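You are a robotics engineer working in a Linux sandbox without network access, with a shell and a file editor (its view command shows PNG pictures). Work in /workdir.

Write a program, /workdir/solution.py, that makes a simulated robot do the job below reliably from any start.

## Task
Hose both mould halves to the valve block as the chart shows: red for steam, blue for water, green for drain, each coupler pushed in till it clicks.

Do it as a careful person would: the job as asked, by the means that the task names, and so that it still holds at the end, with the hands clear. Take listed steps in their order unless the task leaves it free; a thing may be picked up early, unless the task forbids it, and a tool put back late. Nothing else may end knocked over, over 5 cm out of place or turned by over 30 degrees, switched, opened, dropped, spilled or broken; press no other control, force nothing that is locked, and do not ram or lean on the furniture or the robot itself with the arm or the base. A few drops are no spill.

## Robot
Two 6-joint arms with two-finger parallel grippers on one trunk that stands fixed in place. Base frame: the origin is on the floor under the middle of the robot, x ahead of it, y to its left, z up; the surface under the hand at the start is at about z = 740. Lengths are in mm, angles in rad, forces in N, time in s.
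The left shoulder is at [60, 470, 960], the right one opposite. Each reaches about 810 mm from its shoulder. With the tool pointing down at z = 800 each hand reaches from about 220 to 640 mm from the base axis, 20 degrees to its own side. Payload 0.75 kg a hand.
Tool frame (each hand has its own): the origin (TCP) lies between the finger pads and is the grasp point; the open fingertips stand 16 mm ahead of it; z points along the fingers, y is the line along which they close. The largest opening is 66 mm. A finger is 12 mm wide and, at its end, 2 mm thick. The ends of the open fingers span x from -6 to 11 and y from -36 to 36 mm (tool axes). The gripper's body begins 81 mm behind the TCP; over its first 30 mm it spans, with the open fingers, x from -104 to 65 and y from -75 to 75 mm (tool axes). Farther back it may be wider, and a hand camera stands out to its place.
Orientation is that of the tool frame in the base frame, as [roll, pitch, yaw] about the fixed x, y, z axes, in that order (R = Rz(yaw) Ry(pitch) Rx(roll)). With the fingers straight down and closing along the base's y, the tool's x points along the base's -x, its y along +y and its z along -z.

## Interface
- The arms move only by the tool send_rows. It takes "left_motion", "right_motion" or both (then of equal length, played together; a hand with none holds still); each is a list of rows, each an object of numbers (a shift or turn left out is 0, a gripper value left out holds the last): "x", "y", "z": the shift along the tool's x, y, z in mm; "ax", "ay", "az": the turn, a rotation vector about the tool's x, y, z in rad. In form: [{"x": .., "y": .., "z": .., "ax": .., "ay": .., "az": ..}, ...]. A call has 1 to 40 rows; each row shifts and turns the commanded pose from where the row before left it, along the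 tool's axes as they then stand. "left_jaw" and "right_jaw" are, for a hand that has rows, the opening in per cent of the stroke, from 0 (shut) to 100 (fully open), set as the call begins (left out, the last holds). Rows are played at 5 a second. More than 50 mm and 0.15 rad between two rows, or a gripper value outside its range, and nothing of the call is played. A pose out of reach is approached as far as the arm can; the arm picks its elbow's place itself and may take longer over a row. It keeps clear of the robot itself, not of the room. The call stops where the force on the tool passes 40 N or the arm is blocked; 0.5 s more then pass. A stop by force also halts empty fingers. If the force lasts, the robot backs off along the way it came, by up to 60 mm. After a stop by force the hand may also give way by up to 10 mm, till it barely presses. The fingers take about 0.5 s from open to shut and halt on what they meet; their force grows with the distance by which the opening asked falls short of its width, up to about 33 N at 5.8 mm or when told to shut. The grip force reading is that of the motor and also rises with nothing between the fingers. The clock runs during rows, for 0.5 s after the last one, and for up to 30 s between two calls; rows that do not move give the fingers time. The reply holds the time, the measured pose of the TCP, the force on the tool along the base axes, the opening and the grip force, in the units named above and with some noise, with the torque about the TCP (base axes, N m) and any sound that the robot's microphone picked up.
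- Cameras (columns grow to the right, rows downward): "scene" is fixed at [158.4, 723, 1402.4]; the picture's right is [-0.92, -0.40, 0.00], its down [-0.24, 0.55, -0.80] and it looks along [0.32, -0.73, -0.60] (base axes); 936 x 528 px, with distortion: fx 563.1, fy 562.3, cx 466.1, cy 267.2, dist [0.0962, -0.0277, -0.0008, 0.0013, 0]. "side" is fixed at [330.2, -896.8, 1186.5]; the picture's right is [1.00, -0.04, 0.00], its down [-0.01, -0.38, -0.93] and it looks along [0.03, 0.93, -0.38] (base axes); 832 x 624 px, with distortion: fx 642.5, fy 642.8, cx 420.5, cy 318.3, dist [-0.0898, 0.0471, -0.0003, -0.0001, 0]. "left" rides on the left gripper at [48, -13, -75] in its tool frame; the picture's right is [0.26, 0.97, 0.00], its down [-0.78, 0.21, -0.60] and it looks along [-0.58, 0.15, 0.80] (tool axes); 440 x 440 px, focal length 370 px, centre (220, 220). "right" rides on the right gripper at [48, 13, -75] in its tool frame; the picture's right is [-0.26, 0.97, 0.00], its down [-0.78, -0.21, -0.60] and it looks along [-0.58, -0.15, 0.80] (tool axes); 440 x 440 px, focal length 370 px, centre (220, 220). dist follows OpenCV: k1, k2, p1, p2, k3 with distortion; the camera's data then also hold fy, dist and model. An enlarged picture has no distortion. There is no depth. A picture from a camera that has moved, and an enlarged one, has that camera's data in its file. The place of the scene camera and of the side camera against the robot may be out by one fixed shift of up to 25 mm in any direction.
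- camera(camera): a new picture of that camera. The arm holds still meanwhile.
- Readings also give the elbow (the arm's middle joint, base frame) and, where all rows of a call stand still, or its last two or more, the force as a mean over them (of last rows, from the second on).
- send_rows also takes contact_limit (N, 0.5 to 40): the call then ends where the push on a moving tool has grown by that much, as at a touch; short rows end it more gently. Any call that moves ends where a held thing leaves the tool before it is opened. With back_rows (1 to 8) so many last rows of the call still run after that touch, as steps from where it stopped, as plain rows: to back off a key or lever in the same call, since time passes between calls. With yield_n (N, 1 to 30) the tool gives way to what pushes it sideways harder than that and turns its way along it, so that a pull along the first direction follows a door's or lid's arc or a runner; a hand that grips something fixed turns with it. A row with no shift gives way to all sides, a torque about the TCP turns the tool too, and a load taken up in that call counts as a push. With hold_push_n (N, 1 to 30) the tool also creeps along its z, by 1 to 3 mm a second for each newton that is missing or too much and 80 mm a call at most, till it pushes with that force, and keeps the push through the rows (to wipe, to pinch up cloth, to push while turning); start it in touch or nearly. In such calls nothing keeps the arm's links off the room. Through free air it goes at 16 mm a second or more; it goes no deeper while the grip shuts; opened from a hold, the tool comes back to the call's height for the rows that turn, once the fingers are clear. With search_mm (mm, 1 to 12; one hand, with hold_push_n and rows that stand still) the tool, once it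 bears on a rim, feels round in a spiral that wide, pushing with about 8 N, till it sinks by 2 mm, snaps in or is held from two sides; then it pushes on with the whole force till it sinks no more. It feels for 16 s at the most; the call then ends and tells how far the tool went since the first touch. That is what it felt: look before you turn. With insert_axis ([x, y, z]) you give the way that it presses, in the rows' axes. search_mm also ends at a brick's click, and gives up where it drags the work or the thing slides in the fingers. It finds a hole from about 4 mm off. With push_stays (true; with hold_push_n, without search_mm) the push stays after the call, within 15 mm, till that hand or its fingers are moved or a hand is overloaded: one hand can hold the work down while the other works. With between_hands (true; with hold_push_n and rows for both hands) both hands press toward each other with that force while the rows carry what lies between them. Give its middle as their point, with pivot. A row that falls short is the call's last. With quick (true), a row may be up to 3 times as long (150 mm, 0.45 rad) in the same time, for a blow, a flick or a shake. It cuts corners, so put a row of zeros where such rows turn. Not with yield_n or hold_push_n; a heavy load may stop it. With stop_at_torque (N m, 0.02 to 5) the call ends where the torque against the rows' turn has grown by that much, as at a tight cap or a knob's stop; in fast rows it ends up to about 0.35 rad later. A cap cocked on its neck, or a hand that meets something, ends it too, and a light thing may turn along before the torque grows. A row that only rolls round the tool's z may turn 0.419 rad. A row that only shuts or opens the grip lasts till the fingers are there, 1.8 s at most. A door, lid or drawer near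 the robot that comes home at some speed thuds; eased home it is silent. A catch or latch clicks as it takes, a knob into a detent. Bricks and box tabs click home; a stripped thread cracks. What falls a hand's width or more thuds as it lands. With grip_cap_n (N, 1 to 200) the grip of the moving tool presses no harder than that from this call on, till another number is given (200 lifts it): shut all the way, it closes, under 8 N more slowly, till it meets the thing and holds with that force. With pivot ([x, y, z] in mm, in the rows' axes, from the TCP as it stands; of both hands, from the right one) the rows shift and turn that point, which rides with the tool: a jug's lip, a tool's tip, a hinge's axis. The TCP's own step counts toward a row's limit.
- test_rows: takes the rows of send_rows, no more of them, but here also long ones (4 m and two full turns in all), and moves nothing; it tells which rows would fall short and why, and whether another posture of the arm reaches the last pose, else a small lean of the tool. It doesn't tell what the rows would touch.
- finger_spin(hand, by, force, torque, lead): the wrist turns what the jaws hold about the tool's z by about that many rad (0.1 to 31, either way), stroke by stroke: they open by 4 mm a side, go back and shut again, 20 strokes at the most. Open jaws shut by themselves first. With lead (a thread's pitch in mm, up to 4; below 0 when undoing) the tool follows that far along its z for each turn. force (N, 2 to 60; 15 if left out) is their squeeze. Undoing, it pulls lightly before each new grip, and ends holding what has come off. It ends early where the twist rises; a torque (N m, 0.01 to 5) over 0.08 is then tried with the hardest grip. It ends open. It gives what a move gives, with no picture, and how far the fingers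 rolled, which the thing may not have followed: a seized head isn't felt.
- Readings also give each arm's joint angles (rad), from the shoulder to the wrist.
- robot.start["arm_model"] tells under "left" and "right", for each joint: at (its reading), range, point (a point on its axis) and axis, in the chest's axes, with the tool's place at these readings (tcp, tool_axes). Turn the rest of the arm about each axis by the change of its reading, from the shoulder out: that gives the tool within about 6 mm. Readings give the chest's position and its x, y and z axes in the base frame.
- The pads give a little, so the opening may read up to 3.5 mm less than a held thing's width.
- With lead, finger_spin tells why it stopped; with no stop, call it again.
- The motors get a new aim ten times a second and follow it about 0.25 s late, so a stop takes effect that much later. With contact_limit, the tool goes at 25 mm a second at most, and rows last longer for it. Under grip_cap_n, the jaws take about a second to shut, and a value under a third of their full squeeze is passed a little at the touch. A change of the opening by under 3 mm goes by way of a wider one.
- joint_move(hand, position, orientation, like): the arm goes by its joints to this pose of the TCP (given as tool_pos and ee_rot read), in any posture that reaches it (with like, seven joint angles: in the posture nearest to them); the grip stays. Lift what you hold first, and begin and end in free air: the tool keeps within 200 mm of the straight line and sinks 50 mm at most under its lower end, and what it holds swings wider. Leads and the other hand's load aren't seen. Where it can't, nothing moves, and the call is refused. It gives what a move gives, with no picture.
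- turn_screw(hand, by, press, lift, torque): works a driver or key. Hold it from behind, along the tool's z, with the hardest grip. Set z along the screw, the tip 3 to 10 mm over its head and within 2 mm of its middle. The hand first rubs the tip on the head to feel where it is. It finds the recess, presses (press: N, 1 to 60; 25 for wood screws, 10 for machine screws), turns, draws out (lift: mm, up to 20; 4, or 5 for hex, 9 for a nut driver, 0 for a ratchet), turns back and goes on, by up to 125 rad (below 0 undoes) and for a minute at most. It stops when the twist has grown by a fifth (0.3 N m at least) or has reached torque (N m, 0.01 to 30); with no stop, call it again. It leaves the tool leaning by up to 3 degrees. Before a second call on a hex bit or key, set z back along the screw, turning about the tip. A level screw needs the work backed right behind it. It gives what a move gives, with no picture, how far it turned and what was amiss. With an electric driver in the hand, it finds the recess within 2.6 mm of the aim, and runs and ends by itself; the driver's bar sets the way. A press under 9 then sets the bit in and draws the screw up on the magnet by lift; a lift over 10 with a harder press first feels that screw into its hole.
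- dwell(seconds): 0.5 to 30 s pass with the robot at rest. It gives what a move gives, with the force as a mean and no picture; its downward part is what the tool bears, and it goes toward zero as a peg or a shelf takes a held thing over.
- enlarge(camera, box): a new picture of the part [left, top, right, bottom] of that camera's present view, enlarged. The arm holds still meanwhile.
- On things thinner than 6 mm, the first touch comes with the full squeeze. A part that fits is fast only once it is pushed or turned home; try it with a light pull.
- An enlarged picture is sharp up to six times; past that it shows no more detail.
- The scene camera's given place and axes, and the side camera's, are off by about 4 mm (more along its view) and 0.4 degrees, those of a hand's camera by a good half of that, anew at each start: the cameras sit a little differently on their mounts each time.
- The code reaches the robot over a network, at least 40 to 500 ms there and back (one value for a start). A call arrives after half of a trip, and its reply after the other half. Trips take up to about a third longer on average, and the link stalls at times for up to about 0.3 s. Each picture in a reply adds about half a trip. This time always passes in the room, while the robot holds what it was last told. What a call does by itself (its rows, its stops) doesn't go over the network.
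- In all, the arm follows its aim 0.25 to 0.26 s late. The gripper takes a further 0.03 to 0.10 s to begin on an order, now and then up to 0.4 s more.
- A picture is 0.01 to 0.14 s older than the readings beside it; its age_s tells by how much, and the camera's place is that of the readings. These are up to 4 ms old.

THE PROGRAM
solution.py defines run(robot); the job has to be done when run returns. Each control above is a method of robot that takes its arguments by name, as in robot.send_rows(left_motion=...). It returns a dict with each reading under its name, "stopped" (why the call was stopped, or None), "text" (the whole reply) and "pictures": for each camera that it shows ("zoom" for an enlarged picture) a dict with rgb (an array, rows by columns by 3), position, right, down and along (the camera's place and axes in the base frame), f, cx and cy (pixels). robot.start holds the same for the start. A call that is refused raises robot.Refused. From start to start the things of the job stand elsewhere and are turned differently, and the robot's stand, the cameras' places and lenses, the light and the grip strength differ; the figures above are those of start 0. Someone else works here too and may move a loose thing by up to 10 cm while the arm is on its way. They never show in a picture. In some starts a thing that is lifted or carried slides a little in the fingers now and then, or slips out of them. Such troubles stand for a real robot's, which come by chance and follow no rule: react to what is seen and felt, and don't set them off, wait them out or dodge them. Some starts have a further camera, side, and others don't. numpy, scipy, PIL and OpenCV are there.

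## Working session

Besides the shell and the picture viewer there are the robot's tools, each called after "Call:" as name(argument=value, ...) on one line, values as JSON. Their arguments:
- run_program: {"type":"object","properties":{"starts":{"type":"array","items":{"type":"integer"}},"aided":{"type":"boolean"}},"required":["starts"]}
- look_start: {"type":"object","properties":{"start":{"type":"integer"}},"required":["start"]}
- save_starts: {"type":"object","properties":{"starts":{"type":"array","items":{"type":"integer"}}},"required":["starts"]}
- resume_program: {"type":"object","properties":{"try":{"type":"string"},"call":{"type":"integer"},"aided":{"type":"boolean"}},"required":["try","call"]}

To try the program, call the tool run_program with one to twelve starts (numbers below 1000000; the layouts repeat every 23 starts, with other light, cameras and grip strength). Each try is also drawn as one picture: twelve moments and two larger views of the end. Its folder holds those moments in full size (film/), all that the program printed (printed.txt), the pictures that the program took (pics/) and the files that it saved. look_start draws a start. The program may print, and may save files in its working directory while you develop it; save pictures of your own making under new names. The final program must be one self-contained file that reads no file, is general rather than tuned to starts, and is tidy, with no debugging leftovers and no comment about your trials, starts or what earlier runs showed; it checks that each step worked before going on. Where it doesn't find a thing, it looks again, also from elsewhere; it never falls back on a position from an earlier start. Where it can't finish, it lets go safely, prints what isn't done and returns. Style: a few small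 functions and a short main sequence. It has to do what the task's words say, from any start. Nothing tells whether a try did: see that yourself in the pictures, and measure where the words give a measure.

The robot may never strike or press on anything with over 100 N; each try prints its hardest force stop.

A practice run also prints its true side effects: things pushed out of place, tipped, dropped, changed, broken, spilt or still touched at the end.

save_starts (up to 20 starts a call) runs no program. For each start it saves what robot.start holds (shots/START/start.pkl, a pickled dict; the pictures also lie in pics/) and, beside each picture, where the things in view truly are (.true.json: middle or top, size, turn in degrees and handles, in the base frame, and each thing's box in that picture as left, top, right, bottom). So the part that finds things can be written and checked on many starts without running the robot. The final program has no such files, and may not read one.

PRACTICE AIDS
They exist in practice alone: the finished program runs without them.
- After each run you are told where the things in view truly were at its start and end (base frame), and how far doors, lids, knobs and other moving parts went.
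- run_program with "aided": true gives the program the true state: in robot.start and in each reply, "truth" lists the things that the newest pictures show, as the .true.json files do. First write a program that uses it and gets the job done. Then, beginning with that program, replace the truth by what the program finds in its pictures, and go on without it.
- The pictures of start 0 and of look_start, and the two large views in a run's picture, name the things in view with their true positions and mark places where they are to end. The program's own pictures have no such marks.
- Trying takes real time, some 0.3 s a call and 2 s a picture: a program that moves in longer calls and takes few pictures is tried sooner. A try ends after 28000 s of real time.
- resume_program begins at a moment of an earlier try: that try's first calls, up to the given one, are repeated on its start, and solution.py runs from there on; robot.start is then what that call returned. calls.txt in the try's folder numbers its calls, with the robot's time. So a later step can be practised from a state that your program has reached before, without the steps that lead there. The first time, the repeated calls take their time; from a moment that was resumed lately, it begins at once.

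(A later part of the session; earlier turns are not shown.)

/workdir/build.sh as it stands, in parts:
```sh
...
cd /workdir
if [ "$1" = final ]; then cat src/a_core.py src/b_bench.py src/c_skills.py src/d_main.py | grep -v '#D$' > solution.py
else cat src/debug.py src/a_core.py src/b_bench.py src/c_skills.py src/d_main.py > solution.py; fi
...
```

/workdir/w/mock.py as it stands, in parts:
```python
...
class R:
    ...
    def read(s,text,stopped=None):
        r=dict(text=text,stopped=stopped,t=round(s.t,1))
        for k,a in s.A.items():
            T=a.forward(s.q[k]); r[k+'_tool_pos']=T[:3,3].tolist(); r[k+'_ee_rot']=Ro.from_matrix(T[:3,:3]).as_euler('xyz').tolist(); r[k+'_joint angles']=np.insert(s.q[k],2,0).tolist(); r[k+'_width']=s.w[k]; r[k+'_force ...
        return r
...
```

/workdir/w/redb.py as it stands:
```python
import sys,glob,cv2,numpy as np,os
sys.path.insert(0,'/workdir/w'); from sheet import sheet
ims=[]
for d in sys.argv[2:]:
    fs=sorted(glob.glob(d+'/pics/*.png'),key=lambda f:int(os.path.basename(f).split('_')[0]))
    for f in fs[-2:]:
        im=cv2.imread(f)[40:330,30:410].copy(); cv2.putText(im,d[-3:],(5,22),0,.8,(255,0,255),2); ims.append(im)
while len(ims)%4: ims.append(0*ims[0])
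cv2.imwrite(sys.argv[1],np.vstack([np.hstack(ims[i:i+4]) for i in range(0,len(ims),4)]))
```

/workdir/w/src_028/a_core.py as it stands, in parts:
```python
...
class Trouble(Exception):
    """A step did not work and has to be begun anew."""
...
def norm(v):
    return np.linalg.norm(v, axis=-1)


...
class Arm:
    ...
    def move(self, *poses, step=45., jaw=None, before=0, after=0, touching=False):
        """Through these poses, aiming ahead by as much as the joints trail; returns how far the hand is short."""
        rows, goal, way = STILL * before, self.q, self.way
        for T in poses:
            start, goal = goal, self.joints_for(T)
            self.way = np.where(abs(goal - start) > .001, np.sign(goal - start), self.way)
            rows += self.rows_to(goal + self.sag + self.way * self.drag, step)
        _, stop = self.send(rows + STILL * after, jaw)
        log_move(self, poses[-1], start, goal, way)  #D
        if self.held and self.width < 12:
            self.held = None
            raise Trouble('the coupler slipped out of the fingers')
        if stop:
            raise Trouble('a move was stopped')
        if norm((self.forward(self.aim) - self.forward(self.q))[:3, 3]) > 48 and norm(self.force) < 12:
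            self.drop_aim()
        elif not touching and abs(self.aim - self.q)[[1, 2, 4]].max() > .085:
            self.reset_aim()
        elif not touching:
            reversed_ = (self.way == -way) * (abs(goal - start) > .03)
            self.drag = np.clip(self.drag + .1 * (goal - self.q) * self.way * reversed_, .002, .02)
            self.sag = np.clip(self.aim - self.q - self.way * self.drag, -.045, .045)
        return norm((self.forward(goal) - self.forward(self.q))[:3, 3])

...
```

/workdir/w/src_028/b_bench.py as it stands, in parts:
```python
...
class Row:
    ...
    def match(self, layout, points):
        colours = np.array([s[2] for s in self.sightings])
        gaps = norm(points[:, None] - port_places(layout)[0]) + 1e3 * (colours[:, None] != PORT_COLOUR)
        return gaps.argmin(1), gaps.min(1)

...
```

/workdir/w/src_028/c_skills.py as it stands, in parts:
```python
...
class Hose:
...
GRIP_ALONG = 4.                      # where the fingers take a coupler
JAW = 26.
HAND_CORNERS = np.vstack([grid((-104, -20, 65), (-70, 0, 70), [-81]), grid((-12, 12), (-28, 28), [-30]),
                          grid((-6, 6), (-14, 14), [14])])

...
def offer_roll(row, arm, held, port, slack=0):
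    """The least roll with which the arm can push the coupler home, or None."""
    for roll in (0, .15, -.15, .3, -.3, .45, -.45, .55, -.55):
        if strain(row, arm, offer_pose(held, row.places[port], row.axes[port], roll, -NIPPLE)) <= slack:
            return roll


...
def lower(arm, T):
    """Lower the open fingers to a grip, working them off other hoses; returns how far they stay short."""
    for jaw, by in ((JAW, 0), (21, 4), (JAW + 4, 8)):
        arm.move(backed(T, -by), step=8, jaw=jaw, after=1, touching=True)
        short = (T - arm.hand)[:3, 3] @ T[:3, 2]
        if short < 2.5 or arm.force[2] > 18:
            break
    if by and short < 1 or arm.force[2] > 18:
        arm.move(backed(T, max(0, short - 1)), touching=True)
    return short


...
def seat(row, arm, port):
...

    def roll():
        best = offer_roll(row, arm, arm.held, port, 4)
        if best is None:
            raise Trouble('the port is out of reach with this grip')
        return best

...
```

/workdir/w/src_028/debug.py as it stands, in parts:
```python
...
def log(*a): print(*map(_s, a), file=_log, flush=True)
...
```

```bash
cd /workdir && cat src/debug.py; grep -h -i "stopped\|STOP" runs/030_*/log.txt | cut -c1-220 | sort | uniq -c | sort -rn | head -30; grep -n -B12 -A6 "passed its limit" runs/030_start315/log.txt | cut -c1-200 | head -80
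```

```text
import numpy as np, cv2, time, json
np.set_printoptions(precision=2, suppress=True, linewidth=250)
_log = open('log.txt', 'w'); _moves = open('moves.jsonl', 'w'); _n = [0]
def _s(x):
    if isinstance(x, tuple) and hasattr(x, 'quality'): return '<%s %s %s q%.2f>' % (' RBG'[x.colour], np.round(x.at, 1), np.round(x.axis, 2).tolist(), x.quality)
    if isinstance(x, list): return '[' + ', '.join(map(_s, x)) + ']'
    if isinstance(x, float): return '%.2f' % x
    return str(x)
def log(*a): print(*map(_s, a), file=_log, flush=True)
def log_reply(arm, r):
    known = ('t:', 'left_', 'right_', 'chest', 'left joints', 'right joints', 'stops so')
    arm.last = r
    log(arm.side[0], 't', r['t'], 'at', arm.hand[:3, 3].round(1), 'lag', ((arm.aim - arm.q) * 1e3).round().astype(int), 'F', np.array(r[arm.side + '_force']), 'w', arm.width, *[l for l in r['text'].split('\n') if not l.startswith(known)])
def log_move(arm, T, start, goal, way):
    d = difference(arm.hand, T)
    log('   off', d[:3].round(1), np.degrees(d[3:]).round(1))
    print(json.dumps(dict(side=arm.side, t=arm.last['t'], held=bool(arm.held), stopped=bool(arm.last['stopped']), **{k: np.round(v, 5).tolist() for k, v in dict(start=start, goal=goal, q=arm.q, aim=arm.aim, way0=way, way=arm.way, drag=arm.drag, sag=arm.sag, off=d).items()})), file=_moves, flush=True)
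def keep(view, tag, parts=(), path=()):
    im = np.ascontiguousarray(view.rgb[:, :, ::-1])
    for p in parts:
        if p is None: continue
        a0, a1 = view.pixel(np.array([p.at, p.at + 35.5 * p.axis])).astype(int).tolist()
        cv2.line(im, a0, a1, (255, 255, 255), 1); cv2.circle(im, a0, 3, (255, 255, 255), -1)
    for q in path: cv2.circle(im, view.pixel(q).round().astype(int).tolist(), 1, (255, 255, 255), -1)
    _n[0] += 1; cv2.imwrite('k%03d_%s.jpg' % (_n[0], tag), im); log('PIC', _n[0], tag)
def snap(arm):
    _n[0] += 1; cv2.imwrite('k%03d_scene.jpg' % _n[0], np.ascontiguousarray(arm.robot.camera(camera='scene')['pictures']['scene']['rgb'][:, :, ::-1])); log('PIC', _n[0], 'scene')
      2 TROUBLE a move was stopped
      1 r t 161.30 at [ 271.4 -394.4  855.4] lag [  9  13  51 -19 -56 -11] F [-1.   0.3 -4.1] w 0.00 stopped in row 4 (right hand): the held thing left the tool; the commanded pose is now the measured one
      1 l t 584.60 at [235.2 -45.7 784. ] lag [ 109 -273  140 -301  -34  173] F [-5.2 13.1  1.2] w 0.00 stopped in row 1 (left hand): the held thing left the tool; the commanded pose is now the measured one
      1 l t 493.10 at [257.1 402.3 849.4] lag [ -2   4  24 -19 -26  24] F [-1.2 -1.5 -3.8] w 0.00 stopped in row 4 (left hand): the held thing left the tool; the commanded pose is now the measured one
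      1 l t 421.10 at [557.6 243.9 787.3] lag [-87   6 -55 -84 -22 -10] F [ 5.2 -3.1  3.8] w 16.70 heard: snap stopped in row 6 (left hand): the force on the tool passed its limit at 40 N (the readings are from after the stop); 
      1 l t 418.80 at [557.2 244.3 787. ] lag [-76   7 -49 -65 -18  -6] F [ 5.3 -2.3  1.9] w 16.70 stopped in row 5 (left hand): the force on the tool passed its limit at 40 N (the readings are from after the stop); the commande
      1 l t 416.70 at [557.2 243.9 786.9] lag [-68  -4 -38 -77 -34 -15] F [ 5.7 -3.1  3.5] w 16.70 stopped in row 4 (left hand): the force on the tool passed its limit at 40 N (the readings are from after the stop); the commande
      1 l t 393.50 at [565.  460.2 758.5] lag [-20  24 -23 -24 -31  35] F [-3.7 -0.2  3.9] w 20.80 stopped in row 2 (left hand): the force on the tool passed its limit at 40 N (the readings are from after the stop); the commande
      1 FAILED [7, 10] a move was stopped
      1 FAILED [6, 9] a move was stopped
      1 FAILED [2, 5] a move was stopped
      1 FAILED [1, 4] a move was stopped
      1 FAILED [0, 3] a move was stopped
655-   off [ 0.5  3.5 -0.2] [-0.1 -0.2  0.6]
656-l t 386.90 at [559.  459.6 788.5] lag [  1   5  -7 -23  -6   7] F [-7.6 -0.4  2.1] w 1.30
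657-   off [-0.1 -3.7  0.9] [ 0.1 -0.1 -0.8]
658-l t 387.90 at [563.4 465.  778. ] lag [-10   4  -8 -23  -1  14] F [-7.8  0.1  3.4] w 1.30
659-   off [ 0.7  1.5 -0.2] [-0.2 -0.2  0.6]
660-l t 389.40 at [564.5 465.7 778.2] lag [ -7   1  -1 -31  -6  19] F [-3.   0.1  2. ] w 26.20
661-close <G [569.3 463.8 749.7] [1.0, 0.05, 0.01] q0.81> <G [569.2 463.8 749.5] [1.0, 0.06, 0.0] q0.75>
662-PIC 64 close
663-l t 390.80 at [564.7 462.6 769.3] lag [  2   4  -9 -26  -3  13] F [-8.8  1.   3.2] w 26.20
664-   off [-1.  -1.  -0.5] [-0.1  0.2  0.1]
665-l t 392.20 at [565.2 462.6 758.6] lag [-14  13 -17 -28 -22  35] F [-25.3  -1.   13.2] w 26.10
666-   off [-5.1 -1.3  1. ] [ 0.4  1.1 -1.2]
667:l t 393.50 at [565.  460.2 758.5] lag [-20  24 -23 -24 -31  35] F [-3.7 -0.2  3.9] w 20.80 stopped in row 2 (left hand): the force on the tool passed its limit at 40 N (the readings are from after
668-RESYNC
669-   off [-6.6 -3.7  4.6] [ 0.6  1.2 -1.7]
670-TROUBLE a move was stopped
671-l t 395.60 at [550.6 457.4 885.3] lag [  3 -12 -16   3   8 -20] F [ 0.6 -0.2 -4.3] w 29.90
672-   off [-3.  -2.1 -4.7] [-0.5  0.7  0.6]
673-FAILED [2, 5] a move was stopped
```

```bash
cd /workdir && python3 - <<'E'
import re
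p='src/a_core.py'; s=open(p).read()
s=s.replace("raise Trouble('a move was stopped')","raise Trouble('a move was stopped (%s)' % stop)")
open(p,'w').write(s)
p='src/c_skills.py'; s=open(p).read()
old="""        if short < 2.5 or arm.force[2] > 18:
            break
    if by and short < 1 or arm.force[2] > 18:
"""
new="""        pressing = arm.force[2] > 18 or norm(arm.force) > 25
        if short < 2.5 or pressing:
            break
    if by and short < 1 or pressing:
"""
assert old in s; s=s.replace(old,new)
old="""    def roll():
        best = offer_roll(row, arm, arm.held, port, 4)
"""
new="""    def roll():
        if arm.held.axis[2] < LEAST_PITCH:
            raise Trouble('the coupler has swung in the fingers')
        best = offer_roll(row, arm, arm.held, port, 4)
"""
assert old in s; s=s.replace(old,new)
old="""JAW = 26.
"""
new="""JAW = 26.
LEAST_PITCH = .09                    # a hand that is more upright meets the face before the coupler is home
"""
assert old in s; s=s.replace(old,new)
open(p,'w').write(s)
E
diff -r src w/src_028; ./build.sh && timeout 500 python3 w/mock.py 1 2>&1 | tail -5; ./build.sh final; cp solution.py w/final_031.py; cp -r src w/src_031; awk 'length>120' solution.py | wc -l
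```

```text
diff -r src/a_core.py w/src_028/a_core.py
502c502
<             raise Trouble('a move was stopped (%s)' % stop)
---
>             raise Trouble('a move was stopped')
diff -r src/c_skills.py w/src_028/c_skills.py
185d184
< LEAST_PITCH = .09                    # a hand that is more upright meets the face before the coupler is home
321,322c320
<         pressing = arm.force[2] > 18 or norm(arm.force) > 25
<         if short < 2.5 or pressing:
---
>         if short < 2.5 or arm.force[2] > 18:
324c322
<     if by and short < 1 or pressing:
---
>     if by and short < 1 or arm.force[2] > 18:
645,646d642
<         if arm.held.axis[2] < LEAST_PITCH:
<             raise Trouble('the coupler has swung in the fingers')
1490 solution.py

ports [0, 1, 2, 3, 4, 5, 6, 7, 8, 9, 10, 11] colours ok True robot t 525 real 25
1417 solution.py
0
```

Call:
run_program(starts=[400,401,402,403,404,405,406,407,408,409,410,411])

```text
start 400: the program ran to its end; ended at 583 s after 487 calls; force stops 0; side effects: none; picture: runs/031_start400/film.png
truly, at the start (base frame, mm): green hose middle [285.0, 275.0, 748.0]; green coupler middle [386.0, 339.0, 749.0], turned -75.0 degrees; green coupler middle [404.0, 272.0, 750.0], turned -74.0 degrees; red hose middle [305.0, 204.0, 748.0]; red coupler middle [421.0, 182.0, 750.0], turned -117.0 degrees; red coupler middle [400.0, 135.0, 749.0], turned -109.0 degrees; blue hose middle [323.0, 29.0, 745.0]; blue coupler middle [432.0, 74.0, 749.0], turned -86.0 degrees; blue coupler middle [442.0, 3.0, 749.0], turned -86.0 degrees; green hose middle [326.0, -75.0, 745.0]; green coupler middle [445.0, -50.0, 749.0], turned -95.0 degrees; green coupler middle [435.0, -121.0, 749.0], turned -95.0 degrees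; blue hose middle [266.0, -242.0, 745.0]; blue coupler middle [363.0, -171.0, 749.0], turned -71.0 degrees; blue coupler middle [387.0, -239.0, 749.0], turned -71.0 degrees; red hose middle [382.0, -464.0, 745.0]
truly, at the end (base frame, mm): green hose middle [399.0, 97.0, 765.0]; green coupler middle [506.0, 189.0, 780.0], turned -88.0 degrees; green coupler middle [506.0, 7.0, 780.0], turned -92.0 degrees; red hose middle [399.0, 195.0, 776.0]; red coupler middle [506.0, 99.0, 780.0], turned 89.0 degrees; red coupler middle [506.0, 290.0, 780.0], turned 91.0 degrees; blue hose middle [399.0, 146.0, 768.0]; blue coupler middle [506.0, 239.0, 780.0], turned -88.0 degrees; blue coupler middle [506.0, 53.0, 780.0], turned -92.0 degrees; green hose middle [399.0, -235.0, 770.0]; green coupler middle [506.0, -139.0, 780.0], turned -88.0 degrees; green coupler middle [506.0, -330.0, 780.0], turned -91.0 degrees; blue hose middle [399.0, -186.0, 767.0]; blue coupler middle [506.0, -93.0, 780.0], turned -88.0 degrees; blue coupler middle [506.0, -279.0, 780.0], turned -91.0 degrees; red hose middle [399.0, -140.0, 763.0]

start 401: the program ran to its end; ended at 661 s after 476 calls; force stops 0; side effects: none; picture: runs/031_start401/film.png
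truly, at the start (base frame, mm): green hose middle [482.0, 466.0, 745.0]; green coupler middle [600.0, 489.0, 749.0], turned -96.0 degrees; green coupler middle [592.0, 418.0, 749.0], turned -96.0 degrees; red hose middle [345.0, 184.0, 749.0]; red coupler middle [446.0, 244.0, 749.0], turned -75.0 degrees; red coupler middle [463.0, 192.0, 750.0], turned -70.0 degrees; blue hose middle [372.0, 108.0, 748.0]; blue coupler middle [489.0, 97.0, 750.0], turned -112.0 degrees; blue coupler middle [475.0, 53.0, 749.0], turned -102.0 degrees; green hose middle [319.0, -15.0, 745.0]; green coupler middle [438.0, 3.0, 749.0], turned -99.0 degrees; green coupler middle [427.0, -68.0, 749.0], turned -98.0 degrees; blue hose middle [287.0, -200.0, 745.0]; blue coupler middle [379.0, -123.0, 749.0], turned -67.0 degrees; blue coupler middle [407.0, -189.0, 749.0], turned -67.0 degrees; red hose middle [316.0, -298.0, 745.0]
truly, at the end (base frame, mm): green hose middle [450.0, 151.0, 763.0]; green coupler middle [556.0, 239.0, 780.0], turned -89.0 degrees; green coupler middle [556.0, 57.0, 780.0], turned -92.0 degrees; red hose middle [449.0, 235.0, 779.0]; red coupler middle [556.0, 339.0, 780.0], turned -88.0 degrees; red coupler middle [556.0, 148.0, 780.0], turned -91.0 degrees; blue hose middle [460.0, 196.0, 781.0]; blue coupler middle [556.0, 103.0, 780.0], turned -92.0 degrees; blue coupler middle [556.0, 289.0, 780.0], turned -88.0 degrees; green hose middle [449.0, -184.0, 769.0]; green coupler middle [556.0, -88.0, 780.0], turned -89.0 degrees; green coupler middle [556.0, -280.0, 780.0], turned -90.0 degrees; blue hose middle [449.0, -135.0, 768.0]; blue coupler middle [556.0, -42.0, 780.0], turned -89.0 degrees; blue coupler middle [556.0, -229.0, 780.0],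 turned -91.0 degrees; red hose middle [449.0, -88.0, 769.0]

start 402: the program ran to its end; ended at 606 s after 482 calls; force stops 0; side effects: none; picture: runs/031_start402/film.png
truly, at the start (base frame, mm): green hose middle [363.0, 540.0, 745.0]; green coupler middle [483.0, 553.0, 749.0], turned -101.0 degrees; green coupler middle [469.0, 483.0, 749.0], turned -101.0 degrees; red hose middle [378.0, 335.0, 745.0]; red coupler middle [496.0, 360.0, 749.0], turned -95.0 degrees; red coupler middle [489.0, 288.0, 749.0], turned -95.0 degrees; blue hose middle [342.0, 185.0, 745.0]; blue coupler middle [456.0, 226.0, 749.0], turned -87.0 degrees; blue coupler middle [459.0, 154.0, 749.0], turned -87.0 degrees; green hose middle [336.0, 15.0, 745.0]; green coupler middle [421.0, 97.0, 749.0], turned -64.0 degrees; green coupler middle [456.0, 34.0, 749.0], turned -64.0 degrees; blue hose middle [348.0, -88.0, 745.0]; blue coupler middle [458.0, -35.0, 749.0], turned -81.0 degrees; blue coupler middle [465.0, -106.0, 749.0], turned -81.0 degrees; red hose middle [272.0, -260.0, 745.0]
truly, at the end (base frame, mm): green hose middle [449.0, 246.0, 764.0]; green coupler middle [556.0, 340.0, 780.0], turned -89.0 degrees; green coupler middle [556.0, 157.0, 780.0], turned -91.0 degrees; red hose middle [449.0, 342.0, 768.0]; red coupler middle [556.0, 440.0, 780.0], turned -89.0 degrees; red coupler middle [556.0, 249.0, 780.0], turned -91.0 degrees; blue hose middle [449.0, 294.0, 767.0]; blue coupler middle [556.0, 390.0, 780.0], turned -89.0 degrees; blue coupler middle [556.0, 203.0, 780.0], turned -91.0 degrees; green hose middle [451.0, -83.0, 766.0]; green coupler middle [556.0, 12.0, 780.0], turned -88.0 degrees; green coupler middle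 [556.0, -179.0, 780.0], turned -90.0 degrees; blue hose middle [449.0, -35.0, 767.0]; blue coupler middle [556.0, 58.0, 780.0], turned -88.0 degrees; blue coupler middle [556.0, -129.0, 780.0], turned -91.0 degrees; red hose middle [449.0, 12.0, 766.0]

start 403: the program ran to its end; ended at 835 s after 675 calls; force stops 0; side effects: none; picture: runs/031_start403/film.png
truly, at the start (base frame, mm): green hose middle [387.0, 450.0, 745.0]; green coupler middle [469.0, 539.0, 749.0], turned -60.0 degrees; green coupler middle [505.0, 476.0, 749.0], turned -60.0 degrees; red hose middle [288.0, 322.0, 745.0]; red coupler middle [394.0, 378.0, 749.0], turned -80.0 degrees; red coupler middle [407.0, 307.0, 749.0], turned -80.0 degrees; blue hose middle [377.0, 130.0, 745.0]; blue coupler middle [415.0, 249.0, 749.0], turned -36.0 degrees; blue coupler middle [491.0, 182.0, 750.0], turned -48.0 degrees; green hose middle [436.0, 192.0, 764.0]; green coupler middle [519.0, 130.0, 750.0], turned 65.0 degrees; green coupler middle [506.0, 102.0, 751.0], turned 23.0 degrees; blue hose middle [279.0, -67.0, 745.0]; blue coupler middle [391.0, -23.0, 749.0], turned -86.0 degrees; blue coupler middle [397.0, -94.0, 749.0], turned -86.0 degrees; red hose middle [305.0, -262.0, 745.0]
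truly, at the end (base frame, mm): green hose middle [449.0, 247.0, 764.0]; green coupler middle [556.0, 339.0, 780.0], turned -88.0 degrees; green coupler middle [556.0, 157.0, 780.0], turned -92.0 degrees; red hose middle [450.0, 339.0, 770.0]; red coupler middle [556.0, 439.0, 780.0], turned -88.0 degrees; red coupler middle [556.0, 249.0, 780.0], turned -91.0 degrees; blue hose middle [449.0, 294.0, 766.0]; blue coupler middle [556.0, 389.0, 780.0], turned -88.0 degrees; blue coupler middle [556.0, 203.0, 780.0], turned -92.0 degrees; green hose middle [449.0, -84.0, 776.0]; green coupler middle [556.0, -180.0, 780.0], turned 89.0 degrees; green coupler middle [556.0, 11.0, 780.0], turned 92.0 degrees; blue hose middle [449.0, -36.0, 768.0]; blue coupler middle [556.0, 57.0, 780.0], turned -87.0 degrees; blue coupler middle [556.0, -130.0, 780.0], turned -91.0 degrees; red hose middle [449.0, 11.0, 766.0]
red hose A: the coupler has swung in the fingers.
red hose A: the coupler has swung in the fingers.
red hose A: the hose is caught.

start 404: the program ran to its end; ended at 676 s after 561 calls; force stops 0; side effects: none; picture: runs/031_start404/film.png
truly, at the start (base frame, mm): green hose middle [261.0, 473.0, 745.0]; green coupler middle [379.0, 447.0, 749.0], turned -120.0 degrees; green coupler middle [343.0, 384.0, 749.0], turned -120.0 degrees; red hose middle [299.0, 241.0, 745.0]; red coupler middle [393.0, 316.0, 749.0], turned -69.0 degrees; red coupler middle [419.0, 249.0, 749.0], turned -69.0 degrees; blue hose middle [379.0, 96.0, 745.0]; blue coupler middle [479.0, 162.0, 749.0], turned -74.0 degrees; blue coupler middle [500.0, 93.0, 749.0], turned -74.0 degrees; green hose middle [333.0, -5.0, 745.0]; green coupler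 middle [447.0, 39.0, 749.0], turned -85.0 degrees; green coupler middle [447.0, -32.0, 749.0], turned -85.0 degrees; blue hose middle [349.0, -136.0, 745.0]; blue coupler middle [453.0, -77.0, 749.0], turned -78.0 degrees; blue coupler middle [469.0, -147.0, 749.0], turned -78.0 degrees; red hose middle [313.0, -316.0, 745.0]
truly, at the end (base frame, mm): green hose middle [449.0, 196.0, 765.0]; green coupler middle [556.0, 289.0, 780.0], turned -88.0 degrees; green coupler middle [556.0, 107.0, 780.0], turned -92.0 degrees; red hose middle [450.0, 286.0, 770.0]; red coupler middle [556.0, 389.0, 780.0], turned -88.0 degrees; red coupler middle [556.0, 198.0, 780.0], turned -91.0 degrees; blue hose middle [448.0, 244.0, 766.0]; blue coupler middle [556.0, 339.0, 780.0], turned -88.0 degrees; blue coupler middle [556.0, 153.0, 780.0], turned -92.0 degrees; green hose middle [449.0, -135.0, 769.0]; green coupler middle [556.0, -39.0, 780.0], turned -88.0 degrees; green coupler middle [556.0, -230.0, 780.0], turned -91.0 degrees; blue hose middle [449.0, -86.0, 767.0]; blue coupler middle [556.0, 7.0, 780.0], turned -88.0 degrees; blue coupler middle [556.0, -179.0, 780.0], turned -91.0 degrees; red hose middle [448.0, -38.0, 767.0]
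red hose A: the coupler has swung in the fingers.
red hose A: the coupler has swung in the fingers.
red hose A: the hose is caught.

start 405: the program ran to its end; ended at 1083 s after 856 calls; force stops 0; side effects: none; picture: runs/031_start405/film.png
truly, at the start (base frame, mm): green hose middle [353.0, 416.0, 745.0]; green coupler middle [441.0, 499.0, 749.0], turned -64.0 degrees; green coupler middle [473.0, 435.0, 749.0], turned -65.0 degrees; red hose middle [303.0, 301.0, 754.0]; red coupler middle [414.0, 294.0, 750.0], turned 100.0 degrees; red coupler middle [407.0, 268.0, 750.0], turned 59.0 degrees; blue hose middle [355.0, 214.0, 745.0]; blue coupler middle [472.0, 181.0, 749.0], turned -121.0 degrees; blue coupler middle [432.0, 124.0, 749.0], turned -121.0 degrees; green hose middle [313.0, -16.0, 745.0]; green coupler middle [418.0, 42.0, 749.0], turned -79.0 degrees; green coupler middle [433.0, -28.0, 749.0], turned -78.0 degrees; blue hose middle [398.0, -129.0, 745.0]; blue coupler middle [517.0, -118.0, 749.0], turned -102.0 degrees; blue coupler middle [502.0, -189.0, 749.0], turned -102.0 degrees; red hose middle [266.0, -163.0, 747.0]
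truly, at the end (base frame, mm): green hose middle [449.0, 197.0, 765.0]; green coupler middle [556.0, 289.0, 780.0], turned -89.0 degrees; green coupler middle [556.0, 107.0, 780.0], turned -92.0 degrees; red hose middle [449.0, 296.0, 777.0]; red coupler middle [556.0, 198.0, 780.0], turned 89.0 degrees; red coupler middle [556.0, 390.0, 780.0], turned 91.0 degrees; blue hose middle [449.0, 245.0, 767.0]; blue coupler middle [556.0, 339.0, 780.0], turned -89.0 degrees; blue coupler middle [556.0, 153.0, 780.0], turned -91.0 degrees; green hose middle [450.0, -124.0, 777.0]; green coupler middle [556.0, -38.0, 779.0], turned -90.0 degrees; green coupler middle [556.0, -229.0, 780.0], turned -92.0 degrees; blue hose middle [453.0, -96.0, 767.0]; blue coupler middle [556.0, 7.0, 780.0], turned -87.0 degrees; blue coupler middle [556.0, -180.0, 780.0], turned -90.0 degrees; red hose middle [448.0, -39.0, 769.0]
red hose B: something is in the way of the fingers.
red hose B: the fingers closed on 11 mm, which is no coupler.
blue hose B: the fingers did not close on the hose.
blue hose B: the fingers did not close on the hose.
blue hose B: the hose is not where it was.
blue hose B: the fingers did not close on the hose.
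blue hose B: the fingers did not close on the hose.
blue hose B: the hose is caught.
blue hose B: the coupler is not where it was.
blue hose B: the hose is caught.
blue hose B: the hose is caught.
blue hose B: the hose is caught.
blue hose B: the coupler has slid in the fingers.
blue hose B: the hose is caught.
blue hose B: the hose is caught.
blue hose B: the hose is caught.

start 406: the program ran to its end; ended at 616 s after 475 calls; force stops 0; side effects: none; picture: runs/031_start406/film.png
truly, at the start (base frame, mm): green hose middle [393.0, 414.0, 745.0]; green coupler middle [512.0, 400.0, 749.0], turned -114.0 degrees; green coupler middle [483.0, 334.0, 749.0], turned -114.0 degrees; red hose middle [313.0, 276.0, 745.0]; red coupler middle [433.0, 274.0, 749.0], turned -108.0 degrees; red coupler middle [411.0, 205.0, 749.0], turned -108.0 degrees; blue hose middle [405.0, 136.0, 745.0]; blue coupler middle [520.0, 171.0, 749.0], turned -90.0 degrees; blue coupler middle [519.0, 99.0, 749.0], turned -90.0 degrees; green hose middle [400.0, -115.0, 748.0]; green coupler middle [481.0, -22.0, 749.0], turned -61.0 degrees; green coupler middle [514.0, -87.0, 749.0], turned -61.0 degrees; blue hose middle [361.0, -209.0, 748.0]; blue coupler middle [441.0, -120.0, 749.0], turned -56.0 degrees; blue coupler middle [459.0, -155.0, 750.0], turned -43.0 degrees; red hose middle [367.0, -304.0, 745.0]
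truly, at the end (base frame, mm): green hose middle [449.0, 146.0, 765.0]; green coupler middle [556.0, 239.0, 780.0], turned -88.0 degrees; green coupler middle [556.0, 56.0, 780.0], turned -91.0 degrees; red hose middle [449.0, 243.0, 769.0]; red coupler middle [556.0, 340.0, 780.0], turned -89.0 degrees; red coupler middle [556.0, 148.0, 780.0], turned -91.0 degrees; blue hose middle [449.0, 194.0, 767.0]; blue coupler middle [556.0, 289.0, 780.0], turned -89.0 degrees; blue coupler middle [556.0, 102.0, 780.0], turned -91.0 degrees; green hose middle [450.0, -188.0, 771.0]; green coupler middle [556.0, -88.0, 780.0], turned -89.0 degrees; green coupler middle [556.0, -280.0, 780.0], turned -91.0 degrees; blue hose middle [449.0, -135.0, 773.0]; blue coupler middle [556.0, -229.0, 780.0], turned 89.0 degrees; blue coupler middle [556.0, -43.0, 780.0], turned 92.0 degrees; red hose middle [448.0, -88.0, 769.0]

start 407: the program ran to its end; ended at 807 s after 497 calls; force stops 0; side effects: none; picture: runs/031_start407/film.png
truly, at the start (base frame, mm): green hose middle [454.0, 496.0, 745.0]; green coupler middle [567.0, 538.0, 749.0], turned -87.0 degrees; green coupler middle [571.0, 466.0, 749.0], turned -87.0 degrees; red hose middle [314.0, 273.0, 745.0]; red coupler middle [413.0, 342.0, 749.0], turned -73.0 degrees; red coupler middle [435.0, 273.0, 749.0], turned -73.0 degrees; blue hose middle [365.0, 105.0, 745.0]; blue coupler middle [455.0, 185.0, 749.0], turned -65.0 degrees; blue coupler middle [485.0, 120.0, 749.0], turned -65.0 degrees; green hose middle [340.0, -5.0, 745.0]; green coupler middle [456.0, 25.0, 749.0], turned -93.0 degrees; green coupler middle [453.0, -47.0, 749.0], turned -93.0 degrees; blue hose middle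 [391.0, -176.0, 745.0]; blue coupler middle [498.0, -121.0, 749.0], turned -80.0 degrees; blue coupler middle [511.0, -192.0, 749.0], turned -80.0 degrees; red hose middle [425.0, -369.0, 745.0]
truly, at the end (base frame, mm): green hose middle [449.0, 196.0, 766.0]; green coupler middle [556.0, 289.0, 780.0], turned -89.0 degrees; green coupler middle [556.0, 107.0, 780.0], turned -92.0 degrees; red hose middle [449.0, 294.0, 771.0]; red coupler middle [556.0, 390.0, 780.0], turned -89.0 degrees; red coupler middle [556.0, 199.0, 780.0], turned -91.0 degrees; blue hose middle [449.0, 244.0, 767.0]; blue coupler middle [556.0, 339.0, 780.0], turned -88.0 degrees; blue coupler middle [556.0, 152.0, 780.0], turned -91.0 degrees; green hose middle [449.0, -134.0, 769.0]; green coupler middle [556.0, -38.0, 780.0], turned -89.0 degrees; green coupler middle [556.0, -230.0, 780.0], turned -91.0 degrees; blue hose middle [449.0, -86.0, 768.0]; blue coupler middle [556.0, 7.0, 780.0], turned -88.0 degrees; blue coupler middle [556.0, -179.0, 780.0], turned -91.0 degrees; red hose middle [448.0, -38.0, 767.0]

start 408: the program ran to its end; ended at 577 s after 472 calls; force stops 0; side effects: none; picture: runs/031_start408/film.png
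truly, at the start (base frame, mm): green hose middle [394.0, 468.0, 745.0]; green coupler middle [514.0, 462.0, 749.0], turned -110.0 degrees; green coupler middle [489.0, 394.0, 749.0], turned -110.0 degrees; red hose middle [379.0, 282.0, 745.0]; red coupler middle [488.0, 333.0, 749.0], turned -83.0 degrees; red coupler middle [497.0, 261.0, 749.0], turned -82.0 degrees; blue hose middle [343.0, 72.0, 745.0]; blue coupler middle [428.0, 157.0, 749.0], turned -62.0 degrees; blue coupler middle [461.0, 93.0, 749.0], turned -62.0 degrees; green hose middle [367.0, -71.0, 745.0]; green coupler middle [485.0, -32.0, 749.0], turned -87.0 degrees; green coupler middle [480.0, -109.0, 749.0], turned -89.0 degrees; blue hose middle [293.0, -264.0, 745.0]; blue coupler middle [332.0, -147.0, 749.0], turned -36.0 degrees; blue coupler middle [402.0, -207.0, 749.0], turned -44.0 degrees; red hose middle [393.0, -375.0, 745.0]
truly, at the end (base frame, mm): green hose middle [449.0, 147.0, 765.0]; green coupler middle [556.0, 239.0, 780.0], turned -89.0 degrees; green coupler middle [556.0, 57.0, 780.0], turned -91.0 degrees; red hose middle [449.0, 243.0, 769.0]; red coupler middle [556.0, 340.0, 780.0], turned -90.0 degrees; red coupler middle [556.0, 149.0, 780.0], turned -91.0 degrees; blue hose middle [449.0, 194.0, 767.0]; blue coupler middle [556.0, 289.0, 780.0], turned -89.0 degrees; blue coupler middle [556.0, 102.0, 780.0], turned -91.0 degrees; green hose middle [449.0, -184.0, 769.0]; green coupler middle [556.0, -88.0, 780.0], turned -89.0 degrees; green coupler middle [556.0, -280.0, 780.0], turned -91.0 degrees; blue hose middle [450.0, -134.0, 765.0]; blue coupler middle [556.0, -42.0, 780.0], turned -89.0 degrees; blue coupler middle [556.0, -230.0, 780.0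], turned -91.0 degrees; red hose middle [449.0, -87.0, 764.0]

start 409: the program ran to its end; ended at 616 s after 517 calls; force stops 0; side effects: none; picture: runs/031_start409/film.png
truly, at the start (base frame, mm): green hose middle [344.0, 485.0, 747.0]; green coupler middle [457.0, 514.0, 749.0], turned -91.0 degrees; green coupler middle [457.0, 483.0, 750.0], turned -74.0 degrees; red hose middle [385.0, 432.0, 749.0]; red coupler middle [497.0, 398.0, 749.0], turned -121.0 degrees; red coupler middle [479.0, 366.0, 750.0], turned -108.0 degrees; blue hose middle [354.0, 247.0, 745.0]; blue coupler middle [470.0, 214.0, 749.0], turned -123.0 degrees; blue coupler middle [431.0, 154.0, 749.0], turned -123.0 degrees; green hose middle [388.0, 137.0, 748.0]; green coupler middle [503.0, 153.0, 749.0], turned -96.0 degrees; green coupler middle [496.0, 81.0, 750.0], turned -95.0 degrees; blue hose middle [390.0, 15.0, 745.0]; blue coupler middle [501.0, -31.0, 749.0], turned -130.0 degrees; blue coupler middle [455.0, -86.0, 749.0], turned -130.0 degrees; red hose middle [301.0, -251.0, 745.0]
truly, at the end (base frame, mm): green hose middle [449.0, 247.0, 766.0]; green coupler middle [556.0, 340.0, 780.0], turned -89.0 degrees; green coupler middle [556.0, 157.0, 780.0], turned -92.0 degrees; red hose middle [449.0, 344.0, 775.0]; red coupler middle [556.0, 249.0, 780.0], turned 89.0 degrees; red coupler middle [556.0, 440.0, 780.0], turned 92.0 degrees; blue hose middle [449.0, 295.0, 768.0]; blue coupler middle [556.0, 390.0, 780.0], turned -88.0 degrees; blue coupler middle [556.0, 203.0, 780.0], turned -92.0 degrees; green hose middle [449.0, -79.0, 775.0]; green coupler middle [556.0, 12.0, 780.0], turned -89.0 degrees; green coupler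 middle [556.0, -179.0, 780.0], turned -91.0 degrees; blue hose middle [449.0, -36.0, 768.0]; blue coupler middle [556.0, 57.0, 780.0], turned -88.0 degrees; blue coupler middle [556.0, -129.0, 780.0], turned -91.0 degrees; red hose middle [448.0, 13.0, 768.0]

start 410: the program ran to its end; ended at 725 s after 564 calls; force stops 0; side effects: none; picture: runs/031_start410/film.png
truly, at the start (base frame, mm): green hose middle [353.0, 494.0, 745.0]; green coupler middle [456.0, 557.0, 749.0], turned -76.0 degrees; green coupler middle [474.0, 487.0, 749.0], turned -76.0 degrees; red hose middle [379.0, 391.0, 745.0]; red coupler middle [488.0, 442.0, 749.0], turned -82.0 degrees; red coupler middle [498.0, 371.0, 749.0], turned -82.0 degrees; blue hose middle [325.0, 274.0, 745.0]; blue coupler middle [443.0, 254.0, 749.0], turned -117.0 degrees; blue coupler middle [411.0, 190.0, 749.0], turned -117.0 degrees; green hose middle [401.0, 107.0, 745.0]; green coupler middle [519.0, 84.0, 749.0], turned -118.0 degrees; green coupler middle [485.0, 21.0, 749.0], turned -118.0 degrees; blue hose middle [390.0, -25.0, 745.0]; blue coupler middle [509.0, -44.0, 749.0], turned -116.0 degrees; blue coupler middle [477.0, -108.0, 749.0], turned -116.0 degrees; red hose middle [284.0, -222.0, 745.0]
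truly, at the end (base frame, mm): green hose middle [449.0, 247.0, 766.0]; green coupler middle [556.0, 339.0, 780.0], turned -89.0 degrees; green coupler middle [556.0, 156.0, 780.0], turned -91.0 degrees; red hose middle [449.0, 341.0, 770.0]; red coupler middle [556.0, 439.0, 780.0], turned -88.0 degrees; red coupler middle [556.0, 248.0, 780.0], turned -91.0 degrees; blue hose middle [449.0, 294.0, 768.0]; blue coupler middle [556.0, 389.0, 780.0], turned -88.0 degrees; blue coupler middle [556.0, 202.0, 780.0], turned -91.0 degrees; green hose middle [449.0, -84.0, 767.0]; green coupler middle [556.0, 11.0, 780.0], turned -88.0 degrees; green coupler middle [556.0, -180.0, 780.0], turned -91.0 degrees; blue hose middle [449.0, -36.0, 766.0]; blue coupler middle [556.0, 57.0, 780.0], turned -88.0 degrees; blue coupler middle [556.0, -130.0, 780.0], turned -91.0 degrees; red hose middle [449.0, 13.0, 765.0]
red hose B: the fingers closed on 0 mm, which is no coupler.
blue hose B: the coupler has slid in the fingers.

start 411: the program ran to its end; ended at 595 s after 517 calls; force stops 0; side effects: none; picture: runs/031_start411/film.png
truly, at the start (base frame, mm): green hose middle [404.0, 301.0, 745.0]; green coupler middle [481.0, 394.0, 750.0], turned -57.0 degrees; green coupler middle [520.0, 330.0, 749.0], turned -58.0 degrees; red hose middle [350.0, 331.0, 752.0]; red coupler middle [472.0, 339.0, 751.0], turned -106.0 degrees; red coupler middle [447.0, 253.0, 751.0], turned -112.0 degrees; blue hose middle [399.0, 123.0, 745.0]; blue coupler middle [519.0, 148.0, 749.0], turned -94.0 degrees; blue coupler middle [506.0, 76.0, 749.0], turned -93.0 degrees; green hose middle [321.0, 53.0, 745.0]; green coupler middle [438.0, 21.0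, 749.0], turned -122.0 degrees; green coupler middle [398.0, -39.0, 749.0], turned -123.0 degrees; blue hose middle [358.0, -235.0, 745.0]; blue coupler middle [431.0, -140.0, 749.0], turned -55.0 degrees; blue coupler middle [473.0, -199.0, 749.0], turned -55.0 degrees; red hose middle [369.0, -432.0, 745.0]
truly, at the end (base frame, mm): green hose middle [449.0, 148.0, 765.0]; green coupler middle [556.0, 239.0, 780.0], turned -88.0 degrees; green coupler middle [556.0, 57.0, 780.0], turned -92.0 degrees; red hose middle [449.0, 245.0, 778.0]; red coupler middle [556.0, 148.0, 780.0], turned 89.0 degrees; red coupler middle [556.0, 340.0, 780.0], turned 91.0 degrees; blue hose middle [449.0, 196.0, 770.0]; blue coupler middle [556.0, 289.0, 780.0], turned -88.0 degrees; blue coupler middle [556.0, 103.0, 780.0], turned -92.0 degrees; green hose middle [449.0, -185.0, 769.0]; green coupler middle [556.0, -89.0, 780.0], turned -88.0 degrees; green coupler middle [556.0, -280.0, 780.0], turned -91.0 degrees; blue hose middle [449.0, -135.0, 767.0]; blue coupler middle [556.0, -43.0, 780.0], turned -88.0 degrees; blue coupler middle [556.0, -229.0, 780.0], turned -91.0 degrees; red hose middle [449.0, -88.0, 767.0]
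green hose A: the coupler has swung in the fingers.
```

```bash
cd /workdir && python3 w/redb.py /tmp/s.jpg runs/031_start*; ls runs/031_start405 runs/031_start405/film; ls runs/031_start405/pics | wc -l; python3 - <<'E'
import glob,re,numpy as np
rows=[]
for f in sorted(glob.glob('runs/0[23]*/log.txt')):
    L=open(f).read().split('\n'); cur=None
    for l in L:
        m=re.match(r'PLAN (\w+) (\d+) <.*> (\S+) \[.*\] (\w+)',l)
        if m: port=int(m[2]); cur=dict(run=f[5:-8],port=port,plan=float(m[3]),direct=m[4],p=[],end=None); rows.append(cur)
        if cur is None: continue
        m=re.match(r'find held <\w \[(.*?)\] \[(.*?)\]',l)
        if m: cur['p'].append(float(m[2].split(',')[2]))
        if l.startswith(('DONE','TROUBLE','PUT DOWN')) and not cur['end']: cur['end']=l[:50]
rows=[r for r in rows if r['p'] and r['direct']=='True']
print(len(rows))
for r in rows:
    if min(r['p'])<.12: print(r)
E
```

```text
runs/031_start405:
calls.txt
film
film.png
pics
printed.txt
solution.py

runs/031_start405/film:
00_0s.png
01_34s.png
02_86s.png
03_129s.png
04_182s.png
05_259s.png
06_398s.png
07_544s.png
08_675s.png
09_789s.png
10_972s.png
11_1083s.png
408
837
{'run': '020_start129', 'port': 8, 'plan': 0.35, 'direct': 'True', 'p': [0.35, -0.13], 'end': 'TROUBLE the port is out of reach with this grip'}
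{'run': '021_start159', 'port': 0, 'plan': 0.45, 'direct': 'True', 'p': [0.43, 0.39, -0.12], 'end': 'TROUBLE the coupler has slid in the fingers'}
{'run': '021_start160', 'port': 11, 'plan': 0.35, 'direct': 'True', 'p': [0.32, -0.02, -0.03, -0.04, -0.07, -0.09, -0.11], 'end': 'TROUBLE a move was stopped'}
{'run': '022_start158', 'port': 3, 'plan': 0.35, 'direct': 'True', 'p': [0.03, -0.31], 'end': 'TROUBLE the port is out of reach with this grip'}
{'run': '022_start158', 'port': 3, 'plan': 0.35, 'direct': 'True', 'p': [0.33, -0.17], 'end': 'TROUBLE the port is out of reach with this grip'}
{'run': '022_start161', 'port': 3, 'plan': 0.25, 'direct': 'True', 'p': [0.24, -0.5], 'end': 'TROUBLE the port is out of reach with this grip'}
{'run': '022_start167', 'port': 7, 'plan': 0.35, 'direct': 'True', 'p': [0.33, 0.08, 0.01], 'end': 'TROUBLE the port is out of reach with this grip'}
{'run': '022_start168', 'port': 1, 'plan': 0.35, 'direct': 'True', 'p': [0.31, 0.03, -0.01], 'end': 'DONE 1'}
{'run': '022_start175', 'port': 1, 'plan': 0.35, 'direct': 'True', 'p': [0.35, 0.04], 'end': 'DONE 1'}
{'run': '026_start168', 'port': 2, 'plan': 0.35, 'direct': 'True', 'p': [0.35, 0.1], 'end': 'DONE 2'}
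{'run': '026_start214', 'port': 2, 'plan': 0.35, 'direct': 'True', 'p': [0.25, 0.08, 0.12, 0.1], 'end': 'TROUBLE the coupler has slid in the fingers'}
{'run': '027_start230', 'port': 3, 'plan': 0.35, 'direct': 'True', 'p': [0.34, -0.46], 'end': 'TROUBLE the port is out of reach with this grip'}
{'run': '030_start319', 'port': 2, 'plan': 0.35, 'direct': 'True', 'p': [0.4, 0.04], 'end': 'DONE 2'}
```

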